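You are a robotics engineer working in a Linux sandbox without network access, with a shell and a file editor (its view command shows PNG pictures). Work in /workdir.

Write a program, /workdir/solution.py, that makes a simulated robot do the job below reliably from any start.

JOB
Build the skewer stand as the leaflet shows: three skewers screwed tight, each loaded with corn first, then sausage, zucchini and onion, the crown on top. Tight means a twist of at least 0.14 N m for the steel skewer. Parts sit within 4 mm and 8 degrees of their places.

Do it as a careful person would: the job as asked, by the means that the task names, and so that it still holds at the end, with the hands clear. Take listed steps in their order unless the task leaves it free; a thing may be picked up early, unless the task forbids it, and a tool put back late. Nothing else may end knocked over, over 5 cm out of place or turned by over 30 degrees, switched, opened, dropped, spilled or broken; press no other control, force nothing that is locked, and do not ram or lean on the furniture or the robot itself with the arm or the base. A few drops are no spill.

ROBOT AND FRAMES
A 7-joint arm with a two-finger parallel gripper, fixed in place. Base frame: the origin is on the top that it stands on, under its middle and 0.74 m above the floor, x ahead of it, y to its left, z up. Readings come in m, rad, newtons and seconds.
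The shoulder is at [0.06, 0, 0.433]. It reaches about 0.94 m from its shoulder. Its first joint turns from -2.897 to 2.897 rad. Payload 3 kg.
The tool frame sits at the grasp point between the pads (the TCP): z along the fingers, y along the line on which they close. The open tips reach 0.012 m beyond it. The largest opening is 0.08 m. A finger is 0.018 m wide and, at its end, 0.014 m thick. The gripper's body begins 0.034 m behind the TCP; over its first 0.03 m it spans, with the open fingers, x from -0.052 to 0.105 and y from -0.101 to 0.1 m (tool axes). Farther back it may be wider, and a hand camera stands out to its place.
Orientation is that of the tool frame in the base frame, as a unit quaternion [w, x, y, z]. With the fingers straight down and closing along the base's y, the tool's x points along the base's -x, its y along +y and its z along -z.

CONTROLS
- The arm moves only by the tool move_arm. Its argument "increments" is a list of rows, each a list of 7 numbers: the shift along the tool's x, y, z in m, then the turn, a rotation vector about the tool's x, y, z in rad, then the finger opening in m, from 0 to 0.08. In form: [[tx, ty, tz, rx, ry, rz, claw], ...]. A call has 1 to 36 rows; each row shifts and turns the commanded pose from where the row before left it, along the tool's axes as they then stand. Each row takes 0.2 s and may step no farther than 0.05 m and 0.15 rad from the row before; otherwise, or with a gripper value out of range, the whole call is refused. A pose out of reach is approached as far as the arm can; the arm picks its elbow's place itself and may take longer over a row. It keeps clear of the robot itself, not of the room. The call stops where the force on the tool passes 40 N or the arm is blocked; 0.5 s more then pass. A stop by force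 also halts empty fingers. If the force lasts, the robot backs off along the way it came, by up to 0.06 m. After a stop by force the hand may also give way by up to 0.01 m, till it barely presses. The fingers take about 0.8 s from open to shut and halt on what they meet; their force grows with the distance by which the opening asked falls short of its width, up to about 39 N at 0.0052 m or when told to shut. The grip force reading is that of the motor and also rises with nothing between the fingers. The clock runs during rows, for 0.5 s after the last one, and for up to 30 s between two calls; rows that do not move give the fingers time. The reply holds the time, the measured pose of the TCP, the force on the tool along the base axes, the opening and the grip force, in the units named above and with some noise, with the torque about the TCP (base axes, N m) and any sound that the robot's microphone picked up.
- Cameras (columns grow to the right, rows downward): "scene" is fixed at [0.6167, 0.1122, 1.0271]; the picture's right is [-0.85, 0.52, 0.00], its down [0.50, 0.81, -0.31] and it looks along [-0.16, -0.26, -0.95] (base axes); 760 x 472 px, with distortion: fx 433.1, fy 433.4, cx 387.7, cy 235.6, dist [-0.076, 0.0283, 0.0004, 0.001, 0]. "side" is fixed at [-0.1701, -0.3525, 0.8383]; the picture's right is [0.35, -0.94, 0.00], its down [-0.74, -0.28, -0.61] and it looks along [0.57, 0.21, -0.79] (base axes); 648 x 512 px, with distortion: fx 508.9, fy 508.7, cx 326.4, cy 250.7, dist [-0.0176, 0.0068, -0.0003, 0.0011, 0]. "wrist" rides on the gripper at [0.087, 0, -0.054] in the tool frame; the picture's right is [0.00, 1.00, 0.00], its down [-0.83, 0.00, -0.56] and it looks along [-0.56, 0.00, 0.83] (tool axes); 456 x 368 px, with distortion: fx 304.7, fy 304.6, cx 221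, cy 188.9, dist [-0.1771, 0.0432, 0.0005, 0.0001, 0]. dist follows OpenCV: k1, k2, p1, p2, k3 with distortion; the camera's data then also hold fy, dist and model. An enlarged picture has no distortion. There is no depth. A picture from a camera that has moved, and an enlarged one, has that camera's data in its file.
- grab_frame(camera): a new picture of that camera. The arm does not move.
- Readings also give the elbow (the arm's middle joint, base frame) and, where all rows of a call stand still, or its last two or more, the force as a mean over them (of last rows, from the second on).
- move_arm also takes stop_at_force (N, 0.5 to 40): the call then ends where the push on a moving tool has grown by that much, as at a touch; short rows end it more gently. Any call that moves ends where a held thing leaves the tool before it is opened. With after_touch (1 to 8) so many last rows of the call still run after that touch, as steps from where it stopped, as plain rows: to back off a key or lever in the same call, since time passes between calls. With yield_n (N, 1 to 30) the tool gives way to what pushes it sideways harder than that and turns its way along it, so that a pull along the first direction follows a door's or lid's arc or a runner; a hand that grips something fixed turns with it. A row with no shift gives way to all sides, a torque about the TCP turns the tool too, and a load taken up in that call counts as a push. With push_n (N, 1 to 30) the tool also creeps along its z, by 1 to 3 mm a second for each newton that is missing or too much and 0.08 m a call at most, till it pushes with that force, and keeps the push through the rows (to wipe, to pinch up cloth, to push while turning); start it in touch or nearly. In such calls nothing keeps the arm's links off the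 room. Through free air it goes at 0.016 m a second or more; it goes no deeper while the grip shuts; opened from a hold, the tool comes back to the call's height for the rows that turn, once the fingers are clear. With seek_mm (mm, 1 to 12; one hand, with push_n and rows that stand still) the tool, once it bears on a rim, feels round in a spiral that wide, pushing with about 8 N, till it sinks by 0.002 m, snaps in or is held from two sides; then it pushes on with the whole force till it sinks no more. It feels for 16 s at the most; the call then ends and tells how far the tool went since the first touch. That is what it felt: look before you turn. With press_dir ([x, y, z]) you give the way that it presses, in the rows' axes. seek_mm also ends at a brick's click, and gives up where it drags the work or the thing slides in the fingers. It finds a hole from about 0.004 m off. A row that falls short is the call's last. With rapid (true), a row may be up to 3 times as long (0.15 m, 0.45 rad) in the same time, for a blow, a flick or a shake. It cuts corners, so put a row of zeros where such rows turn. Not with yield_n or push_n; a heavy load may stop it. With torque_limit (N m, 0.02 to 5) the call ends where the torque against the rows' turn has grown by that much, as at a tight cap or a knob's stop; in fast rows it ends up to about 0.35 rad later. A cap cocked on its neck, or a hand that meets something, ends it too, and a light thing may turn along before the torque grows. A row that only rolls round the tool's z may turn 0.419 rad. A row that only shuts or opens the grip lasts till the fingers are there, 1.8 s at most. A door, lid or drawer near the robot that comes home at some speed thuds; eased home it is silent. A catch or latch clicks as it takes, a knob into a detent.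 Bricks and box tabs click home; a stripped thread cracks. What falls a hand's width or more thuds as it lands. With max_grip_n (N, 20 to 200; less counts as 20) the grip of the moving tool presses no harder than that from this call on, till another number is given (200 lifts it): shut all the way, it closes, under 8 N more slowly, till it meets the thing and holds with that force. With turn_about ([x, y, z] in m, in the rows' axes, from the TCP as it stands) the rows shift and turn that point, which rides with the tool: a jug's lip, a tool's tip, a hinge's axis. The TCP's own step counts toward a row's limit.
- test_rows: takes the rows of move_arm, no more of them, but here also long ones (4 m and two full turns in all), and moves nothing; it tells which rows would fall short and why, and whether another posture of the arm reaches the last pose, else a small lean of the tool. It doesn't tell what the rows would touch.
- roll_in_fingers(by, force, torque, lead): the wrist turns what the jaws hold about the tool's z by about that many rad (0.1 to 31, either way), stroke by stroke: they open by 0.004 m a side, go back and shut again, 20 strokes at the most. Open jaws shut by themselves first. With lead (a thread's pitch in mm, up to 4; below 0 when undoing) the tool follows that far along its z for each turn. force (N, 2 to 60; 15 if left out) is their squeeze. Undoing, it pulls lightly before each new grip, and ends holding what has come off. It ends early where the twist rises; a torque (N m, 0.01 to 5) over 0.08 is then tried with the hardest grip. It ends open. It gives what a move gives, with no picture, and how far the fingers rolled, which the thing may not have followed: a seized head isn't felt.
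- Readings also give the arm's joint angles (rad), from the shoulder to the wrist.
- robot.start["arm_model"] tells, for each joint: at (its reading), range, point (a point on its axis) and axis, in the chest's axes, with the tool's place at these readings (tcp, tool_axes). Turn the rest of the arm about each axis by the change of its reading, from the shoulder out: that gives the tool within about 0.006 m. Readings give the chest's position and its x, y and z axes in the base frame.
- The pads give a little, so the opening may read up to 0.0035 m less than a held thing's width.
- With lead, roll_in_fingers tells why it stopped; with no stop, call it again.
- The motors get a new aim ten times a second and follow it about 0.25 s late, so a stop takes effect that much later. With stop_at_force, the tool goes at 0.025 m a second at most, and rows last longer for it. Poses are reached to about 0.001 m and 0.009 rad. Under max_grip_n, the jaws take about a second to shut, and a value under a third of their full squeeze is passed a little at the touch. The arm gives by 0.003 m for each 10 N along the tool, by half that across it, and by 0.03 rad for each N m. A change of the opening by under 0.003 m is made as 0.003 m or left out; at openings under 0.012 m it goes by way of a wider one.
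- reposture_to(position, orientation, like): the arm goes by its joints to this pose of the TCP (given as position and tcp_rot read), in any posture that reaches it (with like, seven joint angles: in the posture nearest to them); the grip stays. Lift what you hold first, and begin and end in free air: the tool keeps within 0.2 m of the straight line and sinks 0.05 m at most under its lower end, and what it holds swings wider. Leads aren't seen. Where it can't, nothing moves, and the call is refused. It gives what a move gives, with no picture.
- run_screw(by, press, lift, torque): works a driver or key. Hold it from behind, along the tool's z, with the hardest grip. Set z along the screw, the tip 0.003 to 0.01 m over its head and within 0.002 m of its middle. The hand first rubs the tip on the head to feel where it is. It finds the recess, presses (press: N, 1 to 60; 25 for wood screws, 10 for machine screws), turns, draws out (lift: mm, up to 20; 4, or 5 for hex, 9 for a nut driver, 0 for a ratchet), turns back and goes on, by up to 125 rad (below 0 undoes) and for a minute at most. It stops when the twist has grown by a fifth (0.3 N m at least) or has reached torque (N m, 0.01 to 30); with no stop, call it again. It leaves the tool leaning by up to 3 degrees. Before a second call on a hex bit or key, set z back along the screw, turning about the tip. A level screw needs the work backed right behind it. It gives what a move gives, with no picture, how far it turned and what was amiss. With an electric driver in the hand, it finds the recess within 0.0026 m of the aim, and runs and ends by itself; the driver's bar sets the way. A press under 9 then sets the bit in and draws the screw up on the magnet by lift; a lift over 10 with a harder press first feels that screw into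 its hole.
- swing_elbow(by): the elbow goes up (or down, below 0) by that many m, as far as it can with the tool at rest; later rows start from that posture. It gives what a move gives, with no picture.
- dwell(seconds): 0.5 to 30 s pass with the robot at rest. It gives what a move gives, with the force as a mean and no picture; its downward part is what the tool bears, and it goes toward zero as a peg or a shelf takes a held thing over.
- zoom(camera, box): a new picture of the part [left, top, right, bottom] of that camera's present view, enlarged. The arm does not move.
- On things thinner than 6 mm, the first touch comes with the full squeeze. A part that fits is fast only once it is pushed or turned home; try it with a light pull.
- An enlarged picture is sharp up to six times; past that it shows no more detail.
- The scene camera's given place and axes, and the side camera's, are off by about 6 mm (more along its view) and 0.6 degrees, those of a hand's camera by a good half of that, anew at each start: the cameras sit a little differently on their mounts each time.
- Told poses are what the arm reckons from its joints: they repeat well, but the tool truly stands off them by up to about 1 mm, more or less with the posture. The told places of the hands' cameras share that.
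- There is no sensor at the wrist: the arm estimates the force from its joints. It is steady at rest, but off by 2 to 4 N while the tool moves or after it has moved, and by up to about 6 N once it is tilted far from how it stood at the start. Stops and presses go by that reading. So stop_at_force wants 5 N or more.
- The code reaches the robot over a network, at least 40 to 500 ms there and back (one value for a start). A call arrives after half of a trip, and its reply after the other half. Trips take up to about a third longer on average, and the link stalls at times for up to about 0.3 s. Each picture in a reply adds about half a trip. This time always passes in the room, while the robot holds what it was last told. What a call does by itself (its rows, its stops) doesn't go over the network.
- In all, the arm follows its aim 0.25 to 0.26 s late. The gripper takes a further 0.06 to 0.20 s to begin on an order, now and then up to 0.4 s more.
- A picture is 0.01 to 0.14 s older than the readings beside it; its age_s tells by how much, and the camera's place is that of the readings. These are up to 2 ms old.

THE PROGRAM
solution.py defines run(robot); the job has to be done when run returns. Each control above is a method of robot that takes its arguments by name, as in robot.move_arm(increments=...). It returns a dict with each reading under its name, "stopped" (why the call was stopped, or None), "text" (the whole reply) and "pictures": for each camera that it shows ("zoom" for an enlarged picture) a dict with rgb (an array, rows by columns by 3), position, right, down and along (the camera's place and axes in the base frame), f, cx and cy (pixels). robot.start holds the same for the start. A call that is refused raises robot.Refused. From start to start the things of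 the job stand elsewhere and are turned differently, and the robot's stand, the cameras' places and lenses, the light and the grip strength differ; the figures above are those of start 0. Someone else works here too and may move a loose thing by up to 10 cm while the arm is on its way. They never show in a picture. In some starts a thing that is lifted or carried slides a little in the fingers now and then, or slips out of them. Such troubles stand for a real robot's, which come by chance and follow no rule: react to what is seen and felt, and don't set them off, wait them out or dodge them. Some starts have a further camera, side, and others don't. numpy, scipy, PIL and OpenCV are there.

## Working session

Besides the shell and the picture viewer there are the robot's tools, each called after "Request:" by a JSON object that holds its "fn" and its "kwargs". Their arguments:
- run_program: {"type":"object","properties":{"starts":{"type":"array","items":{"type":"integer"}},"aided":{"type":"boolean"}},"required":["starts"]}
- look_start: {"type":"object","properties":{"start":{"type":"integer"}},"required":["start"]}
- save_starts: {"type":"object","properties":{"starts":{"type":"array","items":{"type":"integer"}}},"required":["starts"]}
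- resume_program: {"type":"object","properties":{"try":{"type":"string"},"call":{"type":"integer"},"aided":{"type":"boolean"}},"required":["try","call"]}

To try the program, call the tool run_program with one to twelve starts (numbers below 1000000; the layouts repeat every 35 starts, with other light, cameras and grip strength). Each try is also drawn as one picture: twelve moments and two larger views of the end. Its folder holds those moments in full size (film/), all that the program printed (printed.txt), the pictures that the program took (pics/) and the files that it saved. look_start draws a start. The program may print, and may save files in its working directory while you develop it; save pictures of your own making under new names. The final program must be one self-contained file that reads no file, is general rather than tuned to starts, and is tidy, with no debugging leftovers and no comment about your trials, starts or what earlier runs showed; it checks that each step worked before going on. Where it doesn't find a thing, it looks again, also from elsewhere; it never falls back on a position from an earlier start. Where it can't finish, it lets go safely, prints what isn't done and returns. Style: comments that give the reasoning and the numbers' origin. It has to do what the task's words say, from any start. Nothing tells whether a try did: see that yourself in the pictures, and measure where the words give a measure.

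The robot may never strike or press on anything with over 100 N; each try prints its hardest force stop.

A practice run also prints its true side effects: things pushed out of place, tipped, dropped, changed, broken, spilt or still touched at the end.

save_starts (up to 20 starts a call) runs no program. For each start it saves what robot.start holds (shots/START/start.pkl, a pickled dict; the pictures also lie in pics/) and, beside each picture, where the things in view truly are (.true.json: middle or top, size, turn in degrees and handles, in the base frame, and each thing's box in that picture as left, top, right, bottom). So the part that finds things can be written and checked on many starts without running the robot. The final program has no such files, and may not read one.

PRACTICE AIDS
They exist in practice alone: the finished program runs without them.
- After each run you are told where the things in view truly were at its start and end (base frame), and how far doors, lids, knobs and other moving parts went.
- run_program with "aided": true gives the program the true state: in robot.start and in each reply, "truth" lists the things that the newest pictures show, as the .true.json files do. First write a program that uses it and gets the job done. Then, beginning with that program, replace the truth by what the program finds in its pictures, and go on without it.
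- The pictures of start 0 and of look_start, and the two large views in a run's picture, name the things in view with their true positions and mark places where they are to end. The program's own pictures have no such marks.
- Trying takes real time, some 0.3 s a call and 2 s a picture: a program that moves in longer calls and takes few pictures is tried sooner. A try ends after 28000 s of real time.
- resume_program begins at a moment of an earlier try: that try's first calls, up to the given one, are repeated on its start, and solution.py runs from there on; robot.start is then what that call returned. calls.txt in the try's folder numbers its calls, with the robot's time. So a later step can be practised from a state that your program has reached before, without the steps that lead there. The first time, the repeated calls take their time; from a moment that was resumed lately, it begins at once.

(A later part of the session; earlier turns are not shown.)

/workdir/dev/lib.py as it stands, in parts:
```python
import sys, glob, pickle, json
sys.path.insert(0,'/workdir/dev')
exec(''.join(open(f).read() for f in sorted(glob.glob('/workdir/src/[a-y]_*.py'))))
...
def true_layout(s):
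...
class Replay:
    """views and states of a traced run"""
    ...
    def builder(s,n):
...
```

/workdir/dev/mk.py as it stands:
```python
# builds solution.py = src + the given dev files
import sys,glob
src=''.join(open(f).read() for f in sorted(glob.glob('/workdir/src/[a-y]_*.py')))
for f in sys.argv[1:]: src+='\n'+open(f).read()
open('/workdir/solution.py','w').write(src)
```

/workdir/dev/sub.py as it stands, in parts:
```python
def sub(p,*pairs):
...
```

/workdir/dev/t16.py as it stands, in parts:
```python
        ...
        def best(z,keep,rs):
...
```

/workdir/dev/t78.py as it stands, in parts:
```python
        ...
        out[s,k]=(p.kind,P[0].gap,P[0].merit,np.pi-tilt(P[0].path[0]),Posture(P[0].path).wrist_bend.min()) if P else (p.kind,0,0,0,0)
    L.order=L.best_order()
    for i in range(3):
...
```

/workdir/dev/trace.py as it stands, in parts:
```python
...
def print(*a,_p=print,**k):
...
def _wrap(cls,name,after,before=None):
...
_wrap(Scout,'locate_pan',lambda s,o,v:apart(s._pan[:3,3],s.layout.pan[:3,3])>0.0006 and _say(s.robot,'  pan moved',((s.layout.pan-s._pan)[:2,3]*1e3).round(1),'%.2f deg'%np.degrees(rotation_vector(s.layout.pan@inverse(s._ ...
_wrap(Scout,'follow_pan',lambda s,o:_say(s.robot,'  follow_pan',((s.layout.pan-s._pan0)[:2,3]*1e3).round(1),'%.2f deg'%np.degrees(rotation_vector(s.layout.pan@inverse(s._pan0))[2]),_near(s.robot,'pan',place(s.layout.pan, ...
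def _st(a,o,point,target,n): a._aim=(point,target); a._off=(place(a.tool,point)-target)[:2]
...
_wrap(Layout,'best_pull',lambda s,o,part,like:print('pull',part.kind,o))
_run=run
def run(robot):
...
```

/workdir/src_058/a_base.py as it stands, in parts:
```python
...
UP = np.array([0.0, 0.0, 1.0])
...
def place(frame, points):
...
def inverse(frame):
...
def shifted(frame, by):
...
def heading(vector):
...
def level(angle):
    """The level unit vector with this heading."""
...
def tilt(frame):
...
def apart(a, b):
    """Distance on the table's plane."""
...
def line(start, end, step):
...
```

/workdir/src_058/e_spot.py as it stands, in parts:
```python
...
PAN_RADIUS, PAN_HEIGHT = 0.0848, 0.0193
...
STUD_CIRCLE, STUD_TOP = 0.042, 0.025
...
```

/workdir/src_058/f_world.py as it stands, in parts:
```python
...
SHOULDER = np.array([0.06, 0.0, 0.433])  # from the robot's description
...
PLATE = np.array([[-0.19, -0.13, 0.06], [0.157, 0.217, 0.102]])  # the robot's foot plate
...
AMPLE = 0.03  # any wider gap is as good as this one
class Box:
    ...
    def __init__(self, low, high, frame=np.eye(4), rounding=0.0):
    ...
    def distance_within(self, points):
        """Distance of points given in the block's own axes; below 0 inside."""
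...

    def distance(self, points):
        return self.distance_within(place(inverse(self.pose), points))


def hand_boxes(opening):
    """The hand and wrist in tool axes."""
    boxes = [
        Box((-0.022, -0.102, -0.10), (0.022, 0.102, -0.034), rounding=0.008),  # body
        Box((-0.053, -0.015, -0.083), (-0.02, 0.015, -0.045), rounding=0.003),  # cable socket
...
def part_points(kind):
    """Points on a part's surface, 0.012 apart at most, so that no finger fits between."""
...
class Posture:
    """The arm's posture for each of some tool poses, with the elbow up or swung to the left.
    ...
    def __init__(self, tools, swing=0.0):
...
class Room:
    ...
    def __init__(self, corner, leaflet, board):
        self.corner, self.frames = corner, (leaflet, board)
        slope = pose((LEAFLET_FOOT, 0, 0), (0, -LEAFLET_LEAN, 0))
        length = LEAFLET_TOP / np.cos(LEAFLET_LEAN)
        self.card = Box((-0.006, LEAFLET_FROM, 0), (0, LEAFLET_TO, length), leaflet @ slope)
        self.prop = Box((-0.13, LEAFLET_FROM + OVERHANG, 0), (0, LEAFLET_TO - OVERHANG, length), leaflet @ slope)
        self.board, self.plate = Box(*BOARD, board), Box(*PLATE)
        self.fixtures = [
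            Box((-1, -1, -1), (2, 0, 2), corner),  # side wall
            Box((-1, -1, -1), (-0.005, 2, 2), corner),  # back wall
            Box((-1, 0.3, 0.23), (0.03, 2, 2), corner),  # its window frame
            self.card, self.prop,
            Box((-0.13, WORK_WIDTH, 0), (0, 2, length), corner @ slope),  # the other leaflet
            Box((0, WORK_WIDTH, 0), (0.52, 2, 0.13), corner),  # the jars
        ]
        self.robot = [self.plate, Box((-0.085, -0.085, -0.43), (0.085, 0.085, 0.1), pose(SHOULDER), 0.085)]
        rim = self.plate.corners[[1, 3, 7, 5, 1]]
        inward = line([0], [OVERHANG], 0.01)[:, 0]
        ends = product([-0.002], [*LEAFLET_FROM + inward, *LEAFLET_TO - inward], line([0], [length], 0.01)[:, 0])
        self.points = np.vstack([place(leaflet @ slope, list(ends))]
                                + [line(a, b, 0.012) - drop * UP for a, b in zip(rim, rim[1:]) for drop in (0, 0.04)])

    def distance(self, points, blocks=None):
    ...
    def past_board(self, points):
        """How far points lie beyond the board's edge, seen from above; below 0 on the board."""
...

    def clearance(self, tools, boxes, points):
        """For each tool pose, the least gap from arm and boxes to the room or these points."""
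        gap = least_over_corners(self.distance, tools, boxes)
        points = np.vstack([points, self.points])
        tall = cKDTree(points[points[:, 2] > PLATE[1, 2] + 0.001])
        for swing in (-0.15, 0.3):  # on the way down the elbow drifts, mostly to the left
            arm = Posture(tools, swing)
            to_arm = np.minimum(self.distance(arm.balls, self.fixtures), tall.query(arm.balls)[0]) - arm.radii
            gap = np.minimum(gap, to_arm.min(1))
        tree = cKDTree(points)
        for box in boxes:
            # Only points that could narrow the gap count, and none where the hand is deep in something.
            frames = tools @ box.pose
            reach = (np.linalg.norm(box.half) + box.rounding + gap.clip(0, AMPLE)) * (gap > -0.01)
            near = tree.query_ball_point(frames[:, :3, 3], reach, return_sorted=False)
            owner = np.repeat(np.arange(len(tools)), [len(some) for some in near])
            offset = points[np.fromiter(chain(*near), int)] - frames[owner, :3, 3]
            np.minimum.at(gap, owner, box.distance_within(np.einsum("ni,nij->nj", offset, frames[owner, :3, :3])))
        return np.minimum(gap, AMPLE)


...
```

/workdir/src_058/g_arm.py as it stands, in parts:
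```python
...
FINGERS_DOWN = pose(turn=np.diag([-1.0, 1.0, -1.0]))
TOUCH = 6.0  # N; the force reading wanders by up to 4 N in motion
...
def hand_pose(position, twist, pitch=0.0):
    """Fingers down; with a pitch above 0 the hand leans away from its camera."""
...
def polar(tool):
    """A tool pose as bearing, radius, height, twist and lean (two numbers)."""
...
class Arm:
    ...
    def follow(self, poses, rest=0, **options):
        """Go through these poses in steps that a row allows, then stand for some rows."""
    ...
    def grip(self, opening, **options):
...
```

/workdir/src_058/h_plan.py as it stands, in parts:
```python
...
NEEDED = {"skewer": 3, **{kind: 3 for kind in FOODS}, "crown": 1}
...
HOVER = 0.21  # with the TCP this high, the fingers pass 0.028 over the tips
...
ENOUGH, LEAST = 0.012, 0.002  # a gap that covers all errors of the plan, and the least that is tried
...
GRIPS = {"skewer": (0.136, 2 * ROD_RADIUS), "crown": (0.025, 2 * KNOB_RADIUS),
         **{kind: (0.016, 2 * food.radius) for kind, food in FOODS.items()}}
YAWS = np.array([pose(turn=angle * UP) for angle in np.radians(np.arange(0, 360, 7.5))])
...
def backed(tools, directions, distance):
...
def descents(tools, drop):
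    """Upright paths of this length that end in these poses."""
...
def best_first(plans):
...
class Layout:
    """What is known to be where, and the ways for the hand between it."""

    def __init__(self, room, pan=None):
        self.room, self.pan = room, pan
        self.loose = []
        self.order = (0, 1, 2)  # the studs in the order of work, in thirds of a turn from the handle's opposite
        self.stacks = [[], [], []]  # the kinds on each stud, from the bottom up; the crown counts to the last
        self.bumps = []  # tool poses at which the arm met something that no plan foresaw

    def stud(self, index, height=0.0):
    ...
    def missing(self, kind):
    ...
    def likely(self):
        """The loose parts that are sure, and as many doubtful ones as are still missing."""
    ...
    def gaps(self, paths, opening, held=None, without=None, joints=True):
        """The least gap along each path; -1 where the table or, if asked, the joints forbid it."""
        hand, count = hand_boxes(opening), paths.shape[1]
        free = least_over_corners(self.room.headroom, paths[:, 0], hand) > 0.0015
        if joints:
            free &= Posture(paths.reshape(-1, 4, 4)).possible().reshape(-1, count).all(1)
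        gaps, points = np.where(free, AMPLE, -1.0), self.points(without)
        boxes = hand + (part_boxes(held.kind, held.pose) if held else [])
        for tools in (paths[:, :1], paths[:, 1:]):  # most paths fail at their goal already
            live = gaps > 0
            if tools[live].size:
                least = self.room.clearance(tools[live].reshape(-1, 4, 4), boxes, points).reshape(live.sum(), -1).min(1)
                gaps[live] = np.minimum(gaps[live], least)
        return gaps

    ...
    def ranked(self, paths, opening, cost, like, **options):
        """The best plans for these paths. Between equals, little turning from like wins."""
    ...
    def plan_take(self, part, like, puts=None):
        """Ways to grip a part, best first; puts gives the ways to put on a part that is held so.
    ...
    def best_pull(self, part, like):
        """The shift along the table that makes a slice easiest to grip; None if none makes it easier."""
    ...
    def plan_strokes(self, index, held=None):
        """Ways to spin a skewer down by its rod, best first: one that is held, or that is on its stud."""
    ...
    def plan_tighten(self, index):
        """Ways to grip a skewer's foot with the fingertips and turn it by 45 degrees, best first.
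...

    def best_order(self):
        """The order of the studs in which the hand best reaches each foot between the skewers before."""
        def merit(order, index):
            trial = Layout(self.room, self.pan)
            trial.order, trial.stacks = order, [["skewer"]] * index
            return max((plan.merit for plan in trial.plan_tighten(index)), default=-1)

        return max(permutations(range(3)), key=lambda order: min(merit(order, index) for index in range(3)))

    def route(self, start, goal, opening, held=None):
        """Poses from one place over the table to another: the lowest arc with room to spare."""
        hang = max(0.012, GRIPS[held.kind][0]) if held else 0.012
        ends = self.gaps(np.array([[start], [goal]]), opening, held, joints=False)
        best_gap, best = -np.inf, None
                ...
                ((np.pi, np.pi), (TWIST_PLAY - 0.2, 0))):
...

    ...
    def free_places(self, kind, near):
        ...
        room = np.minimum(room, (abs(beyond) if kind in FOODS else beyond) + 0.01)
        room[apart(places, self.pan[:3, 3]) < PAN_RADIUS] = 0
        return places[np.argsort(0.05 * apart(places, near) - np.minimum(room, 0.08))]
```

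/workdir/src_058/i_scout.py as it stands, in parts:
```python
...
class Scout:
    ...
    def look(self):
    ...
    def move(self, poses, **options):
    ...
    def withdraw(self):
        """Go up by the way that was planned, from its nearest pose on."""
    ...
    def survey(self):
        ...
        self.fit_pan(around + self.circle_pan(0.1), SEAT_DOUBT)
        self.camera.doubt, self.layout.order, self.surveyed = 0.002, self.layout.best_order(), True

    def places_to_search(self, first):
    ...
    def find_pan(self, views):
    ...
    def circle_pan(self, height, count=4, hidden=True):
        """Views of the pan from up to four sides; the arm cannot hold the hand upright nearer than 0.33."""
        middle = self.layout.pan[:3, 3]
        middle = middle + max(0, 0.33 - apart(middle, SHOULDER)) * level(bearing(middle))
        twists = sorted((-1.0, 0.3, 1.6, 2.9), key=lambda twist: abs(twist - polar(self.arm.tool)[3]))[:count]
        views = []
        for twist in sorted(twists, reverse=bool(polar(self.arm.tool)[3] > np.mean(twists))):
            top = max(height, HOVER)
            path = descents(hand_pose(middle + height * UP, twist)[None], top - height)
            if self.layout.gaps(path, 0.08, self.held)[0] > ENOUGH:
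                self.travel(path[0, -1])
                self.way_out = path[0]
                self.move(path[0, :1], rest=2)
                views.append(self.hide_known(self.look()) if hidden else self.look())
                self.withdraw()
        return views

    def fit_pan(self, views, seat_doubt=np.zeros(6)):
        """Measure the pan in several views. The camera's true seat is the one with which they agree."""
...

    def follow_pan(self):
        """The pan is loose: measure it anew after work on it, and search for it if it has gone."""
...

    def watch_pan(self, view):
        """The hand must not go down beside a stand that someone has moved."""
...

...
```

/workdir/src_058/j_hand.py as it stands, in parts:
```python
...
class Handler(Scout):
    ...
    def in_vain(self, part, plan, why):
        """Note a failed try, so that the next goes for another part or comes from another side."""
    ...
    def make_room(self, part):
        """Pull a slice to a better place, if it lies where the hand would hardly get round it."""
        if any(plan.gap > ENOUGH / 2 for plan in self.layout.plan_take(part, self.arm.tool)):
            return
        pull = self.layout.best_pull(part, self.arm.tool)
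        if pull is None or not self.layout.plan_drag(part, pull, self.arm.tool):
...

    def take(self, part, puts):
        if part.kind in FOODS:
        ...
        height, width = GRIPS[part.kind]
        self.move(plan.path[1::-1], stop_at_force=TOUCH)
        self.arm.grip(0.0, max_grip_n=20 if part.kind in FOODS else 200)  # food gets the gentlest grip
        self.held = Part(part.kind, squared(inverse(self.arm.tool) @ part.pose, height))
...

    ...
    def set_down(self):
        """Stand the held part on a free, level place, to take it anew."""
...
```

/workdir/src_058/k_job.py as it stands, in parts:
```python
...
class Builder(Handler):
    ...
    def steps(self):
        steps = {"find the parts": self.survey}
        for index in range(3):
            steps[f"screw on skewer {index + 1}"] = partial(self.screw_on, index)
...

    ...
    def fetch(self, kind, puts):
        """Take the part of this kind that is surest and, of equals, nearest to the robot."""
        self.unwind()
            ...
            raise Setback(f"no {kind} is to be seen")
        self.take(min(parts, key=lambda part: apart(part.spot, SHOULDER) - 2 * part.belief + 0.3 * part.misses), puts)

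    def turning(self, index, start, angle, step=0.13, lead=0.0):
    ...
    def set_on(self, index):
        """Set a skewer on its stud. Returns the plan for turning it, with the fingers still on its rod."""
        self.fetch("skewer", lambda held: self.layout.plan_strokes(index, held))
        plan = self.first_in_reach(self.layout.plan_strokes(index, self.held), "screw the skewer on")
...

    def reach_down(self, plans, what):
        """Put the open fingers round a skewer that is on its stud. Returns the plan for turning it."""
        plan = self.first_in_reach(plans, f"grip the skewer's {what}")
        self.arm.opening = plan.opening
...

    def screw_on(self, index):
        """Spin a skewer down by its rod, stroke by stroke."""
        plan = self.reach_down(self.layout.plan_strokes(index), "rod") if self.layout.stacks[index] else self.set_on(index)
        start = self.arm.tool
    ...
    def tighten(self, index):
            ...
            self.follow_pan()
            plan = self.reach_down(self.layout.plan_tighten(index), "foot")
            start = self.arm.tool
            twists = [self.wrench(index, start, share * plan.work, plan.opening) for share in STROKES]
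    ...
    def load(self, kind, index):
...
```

```bash
cd /workdir && cat > /tmp/p1.py <<'E'
import sys; sys.path.insert(0,'/workdir/dev')
from sub import sub
sub('src/f_world.py',
'''        rim = self.plate.corners[[1, 3, 7, 5, 1]]
        inward''','''        inward''',
'''                                + [line(a, b, 0.012) - drop * UP for a, b in zip(rim, rim[1:]) for drop in (0, 0.04)])
''','''                                + [self.plate.rim(0.012) - drop * UP for drop in (0, 0.04)])
''',
'''    def distance(self, points):
        return self.distance_within(place(inverse(self.pose), points))
''','''    def distance(self, points):
        return self.distance_within(place(inverse(self.pose), points))

    def rim(self, step):
        """Points round the edge of the top."""
        corners = self.corners[[1, 5, 7, 3, 1]]
        return np.vstack([line(start, end, step) for start, end in zip(corners, corners[1:])])
''',
('''    def clearance(self, tools, boxes, points):''',None),
'''    def above_table(self, tools, boxes):
        """For each tool pose, whether the boxes stay clear of the table and of the board with its rim."""
        gap = least_over_corners(self.headroom, tools, boxes).clip(max=0.002)
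        return narrowed(gap, self.board.rim(0.004), tools, boxes) > 0.0015

    def clearance(self, tools, boxes, points):
        """For each tool pose, the least gap from arm and boxes to the room or these points."""
        gap = least_over_corners(self.distance, tools, boxes).clip(max=AMPLE)
        points = np.vstack([points, self.points])
        tall = cKDTree(points[points[:, 2] > PLATE[1, 2] + 0.001])
        for swing in (-0.15, 0.3):  # on the way down the elbow drifts, mostly to the left
            arm = Posture(tools, swing)
            to_arm = np.minimum(self.distance(arm.balls, self.fixtures), tall.query(arm.balls)[0]) - arm.radii
            gap = np.minimum(gap, to_arm.min(1))
        return narrowed(gap, points, tools, boxes)


def least_over_corners(distance, tools, boxes):
    """For each tool pose, the least of a distance over the rounded corners of these boxes."""
    corners = np.vstack([box.corners for box in boxes])
    rounding = np.concatenate([np.full(len(box.corners), box.rounding) for box in boxes])
    return (distance(corners @ tools[:, :3, :3].transpose(0, 2, 1) + tools[:, None, :3, 3]) - rounding).min(1)


def narrowed(gap, points, tools, boxes):
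    """Each tool pose's gap, or the distance from its boxes to these points if that is less."""
    gap, tree = gap.copy(), cKDTree(points)
    for box in boxes:
        # Only points that could narrow the gap count, and none where the hand is deep in something.
        frames = tools @ box.pose
        reach = (np.linalg.norm(box.half) + box.rounding + gap.clip(0)) * (gap > -0.01)
        near = tree.query_ball_point(frames[:, :3, 3], reach, return_sorted=False)
        owner = np.repeat(np.arange(len(tools)), [len(some) for some in near])
        offset = points[np.fromiter(chain(*near), int)] - frames[owner, :3, 3]
        np.minimum.at(gap, owner, box.distance_within(np.einsum("ni,nij->nj", offset, frames[owner, :3, :3])))
    return gap
''')
sub('src/h_plan.py',
'''free = least_over_corners(self.room.headroom, paths[:, 0], hand) > 0.0015''','''free = self.room.above_table(paths[:, 0], hand)''',
('''    def best_order(self):''','''    def route('''),
'''    def best_order(self, pan):
        """The merit of the hardest foot to tighten, and the order of the bare studs that makes it best.

        The skewers before stand in the way, and so may the loose ones; those nearest go on first.
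        """
        done, parts = NEEDED["skewer"] - self.missing("skewer"), self.likely()
        skewers = sorted((part for part in parts if part.kind == "skewer"),
                         key=lambda part: apart(part.spot, pan[:3, 3]))

        def merit(order, index):
            trial = Layout(self.room, pan, [part for part in parts if part not in skewers[:index + 1 - done]])
            trial.order, trial.stacks = order, [["skewer"]] * index
            return max((plan.merit for plan in trial.plan_tighten(index)), default=-1)

        return max((min(merit(order, index) for index in range(done, 3)), order)
                   for order in permutations(range(3)) if order[:done] == self.order[:done])

    def plan_draw(self, like):
        """Ways to draw the pan 0.03 away from the leaflet by a bare stud; none unless that helps with the feet."""
        now, others = self.best_order(self.pan)[0], Layout(self.room, None, self.loose)
        grips = np.concatenate([self.stud(index, STUD_TOP) @ YAWS @ FINGERS_DOWN for index in range(3)])
        paths = descents(grips, HOVER - STUD_TOP)
        for pull in 0.03 * level(heading(self.room.corner[:3, 0]) + np.radians([0, 45, -45])):
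            if now > ENOUGH - 0.004:
                break
            outline = place(shifted(self.pan, pull), part_points("pan"))
            room = min(cKDTree(others.points()).query(outline)[0].min(), self.room.past_board(outline).min())
            if room > 0.005 and self.best_order(shifted(self.pan, pull))[0] > now + 0.003:
                free = others.gaps(backed(paths, pull, 1), 0.02) > ENOUGH
                plans = others.ranked(paths[free], 0.02, 0, like) if free.any() else []
                return best_first([plan._replace(work=pull) for plan in plans])
        return []

''',
'''    def __init__(self, room, pan=None):
        self.room, self.pan = room, pan
        self.loose = []
''','''    def __init__(self, room, pan=None, loose=()):
        self.room, self.pan, self.loose = room, pan, list(loose)
''',
'''        room[apart(places, self.pan[:3, 3]) < PAN_RADIUS] = 0
''','''        room = np.minimum(room, apart(places, self.pan[:3, 3]) - 2 * PAN_RADIUS)  # the hand's room for the feet
''')
sub('src/i_scout.py',
'''        self.camera.doubt, self.layout.order, self.surveyed = 0.002, self.layout.best_order(), True
''','''        self.camera.doubt, self.surveyed = 0.002, True
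''',
('''    def follow_pan(self):''','''    def watch_pan('''),
'''    def follow_pan(self, moved=False):
        """The pan is loose: measure it anew after work on it, and search for it if it has gone."""
        height = HOVER + (GRIPS[self.held.kind][0] if self.held else 0)
        if not moved:
            views = self.circle_pan(height, 2)
            with suppress(Setback):
                return self.fit_pan(views)
        self.find_pan([self.look()])
        return self.fit_pan(self.circle_pan(height))

''')
sub('src/j_hand.py',
'''        if any(plan.gap > ENOUGH / 2 for plan in self.layout.plan_take(part, self.arm.tool)):
            return
''','''        if not part.misses and any(plan.gap > ENOUGH / 2 for plan in self.layout.plan_take(part, self.arm.tool)):
            return
''',
'''        self.move(plan.path[1::-1], stop_at_force=TOUCH)
''','''        if not self.arm.follow(list(plan.path[1::-1]), stop_at_force=TOUCH):
            raise self.in_vain(part, plan, "lies where the hand meets something")
''')
sub('src/k_job.py',
'''        steps = {"find the parts": self.survey}
''','''        steps = {"find the parts": self.survey, "make room round the pan": self.draw_pan}
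''',
'''of equals, nearest to the robot."""''','''of equals, most in the way: nearest to the pan."""''',
'''        self.take(min(parts, key=lambda part: apart(part.spot, SHOULDER) - 2 * part.belief + 0.3 * part.misses), puts)
''','''        middle = self.layout.pan[:3, 3]
        self.take(min(parts, key=lambda part: apart(part.spot, middle) - 2 * part.belief + 0.3 * part.misses), puts)

    def draw_pan(self):
        """Draw the pan forward a little if it stands so near the leaflet that a foot could not be turned."""
        plans = self.layout.plan_draw(self.arm.tool)
        if plans:
            plan = self.reach_down(plans, "a stud")
            self.arm.grip(0.0)
            self.layout.pan, self.way_out = shifted(self.layout.pan, plan.work), backed(plan.path, plan.work, 1)
            self.move(self.way_out[:1], stop_at_force=3 * TOUCH)
            self.arm.grip(plan.opening)
            self.withdraw()
            self.follow_pan(moved=True)
''',
'''        self.fetch("skewer", lambda''','''        _, self.layout.order = self.layout.best_order(self.layout.pan)
        self.fetch("skewer", lambda''',
'''"""Put the open fingers round a skewer that is on its stud. Returns the plan for turning it."""''','''"""Put the open fingers round something on the pan, by the best of these plans. Returns that one."""''',
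'''f"grip the skewer's {what}"''','''f"grip {what}"''',
'''plan_strokes(index), "rod")''','''plan_strokes(index), "the rod")''',
'''            plan = self.reach_down(self.layout.plan_tighten(index), "foot")
''','''            if not self.layout.plan_tighten(index):
                self.take(min(self.layout.likely(), key=lambda part: apart(part.spot, self.layout.pan[:3, 3])))
                self.set_down()
            plan = self.reach_down(self.layout.plan_tighten(index), "the foot")
''')
sub('src/j_hand.py','def take(self, part, puts):','def take(self, part, puts=None):')
sub('dev/trace.py',"_wrap(Scout,'follow_pan',lambda s,o:","_wrap(Scout,'follow_pan',lambda s,o,**k:","lambda s:setattr(s,'_pan0'","lambda s,**k:setattr(s,'_pan0'",
"_run=run","_wrap(Layout,'plan_draw',lambda s,o,like:o and print('draw',o[0].work,o[0].gap))\n_run=run")
E
python3 /tmp/p1.py; cat > dev/t84.py <<'E'
from lib import *
import time
like=hand_pose((0.4,0,0.21),0)
for s in range(int(sys.argv[1]),35,2):
    L=true_layout(s); t0=time.time(); m,o=L.best_order(L.pan); t1=time.time()-t0; P=L.plan_draw(like)
    print('%2d x %.3f merit %.1f'%(s,place(inverse(L.room.corner),L.pan[:3,3])[0],m*1e3),o,'%.1fs'%t1,P and (place(inverse(L.room.corner)*[1,1,1,0],P[0].work),P[0].gap,L.best_order(shifted(L.pan,P[0].work))),flush=True)
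E
cd dev && (OMP_NUM_THREADS=1 python3 t84.py 0 > /tmp/a0 & OMP_NUM_THREADS=1 python3 t84.py 1 > /tmp/a1; wait; sort -k5 -n /tmp/a0 /tmp/a1)
```

```text
23 x 0.304 merit -7.4 (2, 1, 0) 2.0s (array([ 0.03, -0.  ,  0.  ]), np.float64(0.03), (np.float64(0.010932683602755136), (2, 1, 0)))
27 x 0.307 merit 7.2 (2, 1, 0) 2.1s (array([0.03, 0.  , 0.  ]), np.float64(0.03), (np.float64(0.01093268360275514), (2, 1, 0)))
18 x 0.359 merit 7.9 (1, 2, 0) 2.1s []
13 x 0.342 merit 8.8 (1, 2, 0) 2.3s []
19 x 0.320 merit 8.9 (2, 1, 0) 2.3s []
 4 x 0.364 merit 9.4 (2, 1, 0) 2.2s []
 5 x 0.432 merit 9.4 (2, 1, 0) 2.0s []
11 x 0.341 merit 9.4 (2, 1, 0) 2.2s []
33 x 0.361 merit 9.4 (2, 1, 0) 2.3s []
 7 x 0.370 merit 9.6 (2, 1, 0) 2.3s []
 8 x 0.392 merit 9.8 (2, 1, 0) 2.2s []
12 x 0.358 merit 9.9 (2, 1, 0) 2.3s []
 6 x 0.339 merit 10.7 (2, 1, 0) 2.3s []
31 x 0.369 merit 10.7 (2, 1, 0) 2.4s []
 0 x 0.360 merit 10.9 (2, 1, 0) 2.0s []
 1 x 0.321 merit 10.9 (2, 1, 0) 2.1s []
 2 x 0.363 merit 10.9 (2, 1, 0) 2.2s []
 3 x 0.368 merit 10.9 (2, 1, 0) 2.2s []
 9 x 0.360 merit 10.9 (2, 1, 0) 2.3s []
10 x 0.348 merit 10.9 (2, 1, 0) 2.3s []
14 x 0.330 merit 10.9 (2, 1, 0) 2.5s []
15 x 0.366 merit 10.9 (2, 1, 0) 2.4s []
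16 x 0.335 merit 10.9 (2, 1, 0) 2.5s []
17 x 0.336 merit 10.9 (2, 1, 0) 2.5s []
20 x 0.344 merit 10.9 (2, 1, 0) 2.2s []
21 x 0.343 merit 10.9 (2, 1, 0) 2.1s []
22 x 0.373 merit 10.9 (2, 1, 0) 2.2s []
24 x 0.363 merit 10.9 (2, 1, 0) 2.1s []
25 x 0.398 merit 10.9 (2, 1, 0) 2.2s []
26 x 0.355 merit 10.9 (2, 1, 0) 2.2s []
28 x 0.368 merit 10.9 (2, 1, 0) 2.3s []
29 x 0.379 merit 10.9 (2, 1, 0) 2.2s []
30 x 0.330 merit 10.9 (2, 1, 0) 2.4s []
32 x 0.351 merit 10.9 (2, 1, 0) 2.3s []
34 x 0.440 merit 10.9 (1, 2, 0) 2.2s []
```

```bash
cd /workdir && cat > /tmp/p2.py <<'E'
import sys; sys.path.insert(0,'/workdir/dev')
from sub import sub
sub('src/h_plan.py',
'''        return max((min(merit(order, index) for index in range(done, 3)), order)
                   for order in permutations(range(3)) if order[:done] == self.order[:done])
''','''        return max(((min(merit(order, index) for index in range(done, 3)), order)
                    for order in permutations(range(3)) if order[:done] == self.order[:done]),
                   key=lambda entry: entry[0])
''')
E
python3 /tmp/p2.py; cat > dev/t85.py <<'E'
from lib import *
R=Replay('058_start59'); b=R.builder(736); L=b.layout; part=[p for p in L.loose if p.kind=='onion'][0]; like=hand_pose((0.4,0,0.21),0)
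print([(round(p.gap*1e3),round(np.pi-tilt(p.path[0]),2),round(np.degrees(polar(p.path[0])[3])),p.path[0,2,3].round(4)) for p in L.plan_take(part,like)[:5]], L.best_pull(part,like))
E
cd dev; export OMP_NUM_THREADS=1; python3 t85.py; sed -i 's/L.order=L.best_order()/L.order=L.best_order(L.pan)[1]; L.loose=[p for p in L.loose if p.kind!="skewer"]/' t78.py; ls /tmp/*.pkl; (python3 t78.py 0 rim & python3 t78.py 1 rim; wait)
```

```text
[(5, np.float64(0.75), 86, np.float64(0.0201)), (5, np.float64(0.75), 86, np.float64(0.0201)), (5, np.float64(0.75), 86, np.float64(0.0201)), (5, np.float64(0.75), 86, np.float64(0.0201)), (5, np.float64(0.75), 86, np.float64(0.0201))] [-0.0269  0.0132  0.    ]
/tmp/022_start0.pkl
/tmp/022_start7.pkl
/tmp/loc0.pkl
/tmp/loc1.pkl
/tmp/new0.pkl
/tmp/new1.pkl
/tmp/old0.pkl
/tmp/old1.pkl
/tmp/x.pkl
159.9873149394989
173.17361426353455
```

```bash
cd /workdir && python3 - <<'E'
import pickle
L=lambda t:{**pickle.load(open(f'/tmp/{t}0.pkl','rb')),**pickle.load(open(f'/tmp/{t}1.pkl','rb'))}
a,b=L('new'),L('rim')
for k in sorted(a,key=str):
    if abs(a[k][2]-b[k][2])>0.001 or b[k][1]<0.006: print(k,a[k][0],' '.join('%.1f'%(x*1e3) for x in (*a[k][1:3],*b[k][1:3])),'lean %.2f %.2f'%(a[k][3],b[k][3]))
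E
python3 dev/mk.py dev/trace.py
```

```text
(0, 'T1') T 8.7 8.8 11.0 11.4 lean 0.65 0.65
(11, 'T1') T 9.8 10.1 11.0 11.4 lean 0.65 0.65
(12, 1) sausage 3.8 -0.8 3.8 -0.8 lean 0.30 0.30
(12, 7) onion 0.0 0.0 0.0 0.0 lean 0.00 0.00
(12, 9) sausage 0.0 0.0 0.0 0.0 lean 0.00 0.00
(13, 'S1') S 30.0 17.9 11.0 15.0 lean 0.60 0.30
(13, 'T1') T 11.0 11.4 8.7 8.8 lean 0.65 0.65
(13, 'T2') T 7.7 7.8 11.0 11.4 lean 0.65 0.65
(14, 3) onion 0.0 0.0 0.0 0.0 lean 0.00 0.00
(15, 'S1') S 16.3 16.5 30.0 17.6 lean 0.60 0.60
(15, 'T1') T 8.7 8.8 11.0 11.4 lean 0.65 0.65
(17, 'T1') T 9.6 9.8 11.0 11.4 lean 0.65 0.65
(17, 11) onion 4.3 -6.8 4.3 -6.8 lean 0.15 0.15
(18, 'S1') S 30.0 17.9 11.0 14.8 lean 0.60 0.30
(18, 'T1') T 9.1 9.2 7.9 7.9 lean 0.65 0.65
(18, 'T2') T 3.5 -10.9 9.8 10.1 lean 0.65 0.65
(19, 'T2') T 8.4 8.5 9.5 9.7 lean 0.65 0.65
(2, 'T1') T 9.2 9.4 10.8 11.1 lean 0.65 0.65
(2, 1) sausage 2.1 -2.5 2.1 -2.5 lean 0.15 0.15
(20, 'T1') T 9.2 9.4 11.0 11.4 lean 0.65 0.65
(21, 'T1') T 8.7 8.8 11.0 11.4 lean 0.65 0.65
(22, 'T1') T 9.2 9.4 11.0 11.4 lean 0.65 0.65
(22, 6) zucchini 12.0 6.6 0.0 0.0 lean 0.75 0.00
(23, 'T1') T 0.0 0.0 8.7 8.8 lean 0.00 0.65
(24, 'T1') T 9.2 9.4 11.0 11.4 lean 0.65 0.65
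(24, 11) onion 4.1 -1.8 0.0 0.0 lean 0.75 0.00
(24, 12) crown 5.3 -2.3 5.3 -2.3 lean 0.75 0.75
(25, 'T1') T 8.7 8.8 10.8 11.1 lean 0.65 0.65
(25, 2) zucchini 0.0 0.0 0.0 0.0 lean 0.00 0.00
(26, 'T1') T 9.2 9.4 11.0 11.4 lean 0.65 0.65
(26, 6) zucchini 0.0 0.0 0.0 0.0 lean 0.00 0.00
(27, 'T1') T 3.0 -0.5 8.7 8.8 lean 0.65 0.65
(29, 7) onion 0.0 0.0 0.0 0.0 lean 0.00 0.00
(30, 3) onion 0.0 0.0 0.0 0.0 lean 0.00 0.00
(31, 'T1') T 9.2 9.4 11.0 11.4 lean 0.65 0.65
(4, 8) corn 16.4 9.8 13.1 8.2 lean 0.45 0.60
(5, 'T1') T 9.2 -4.7 9.2 9.4 lean 0.65 0.65
```

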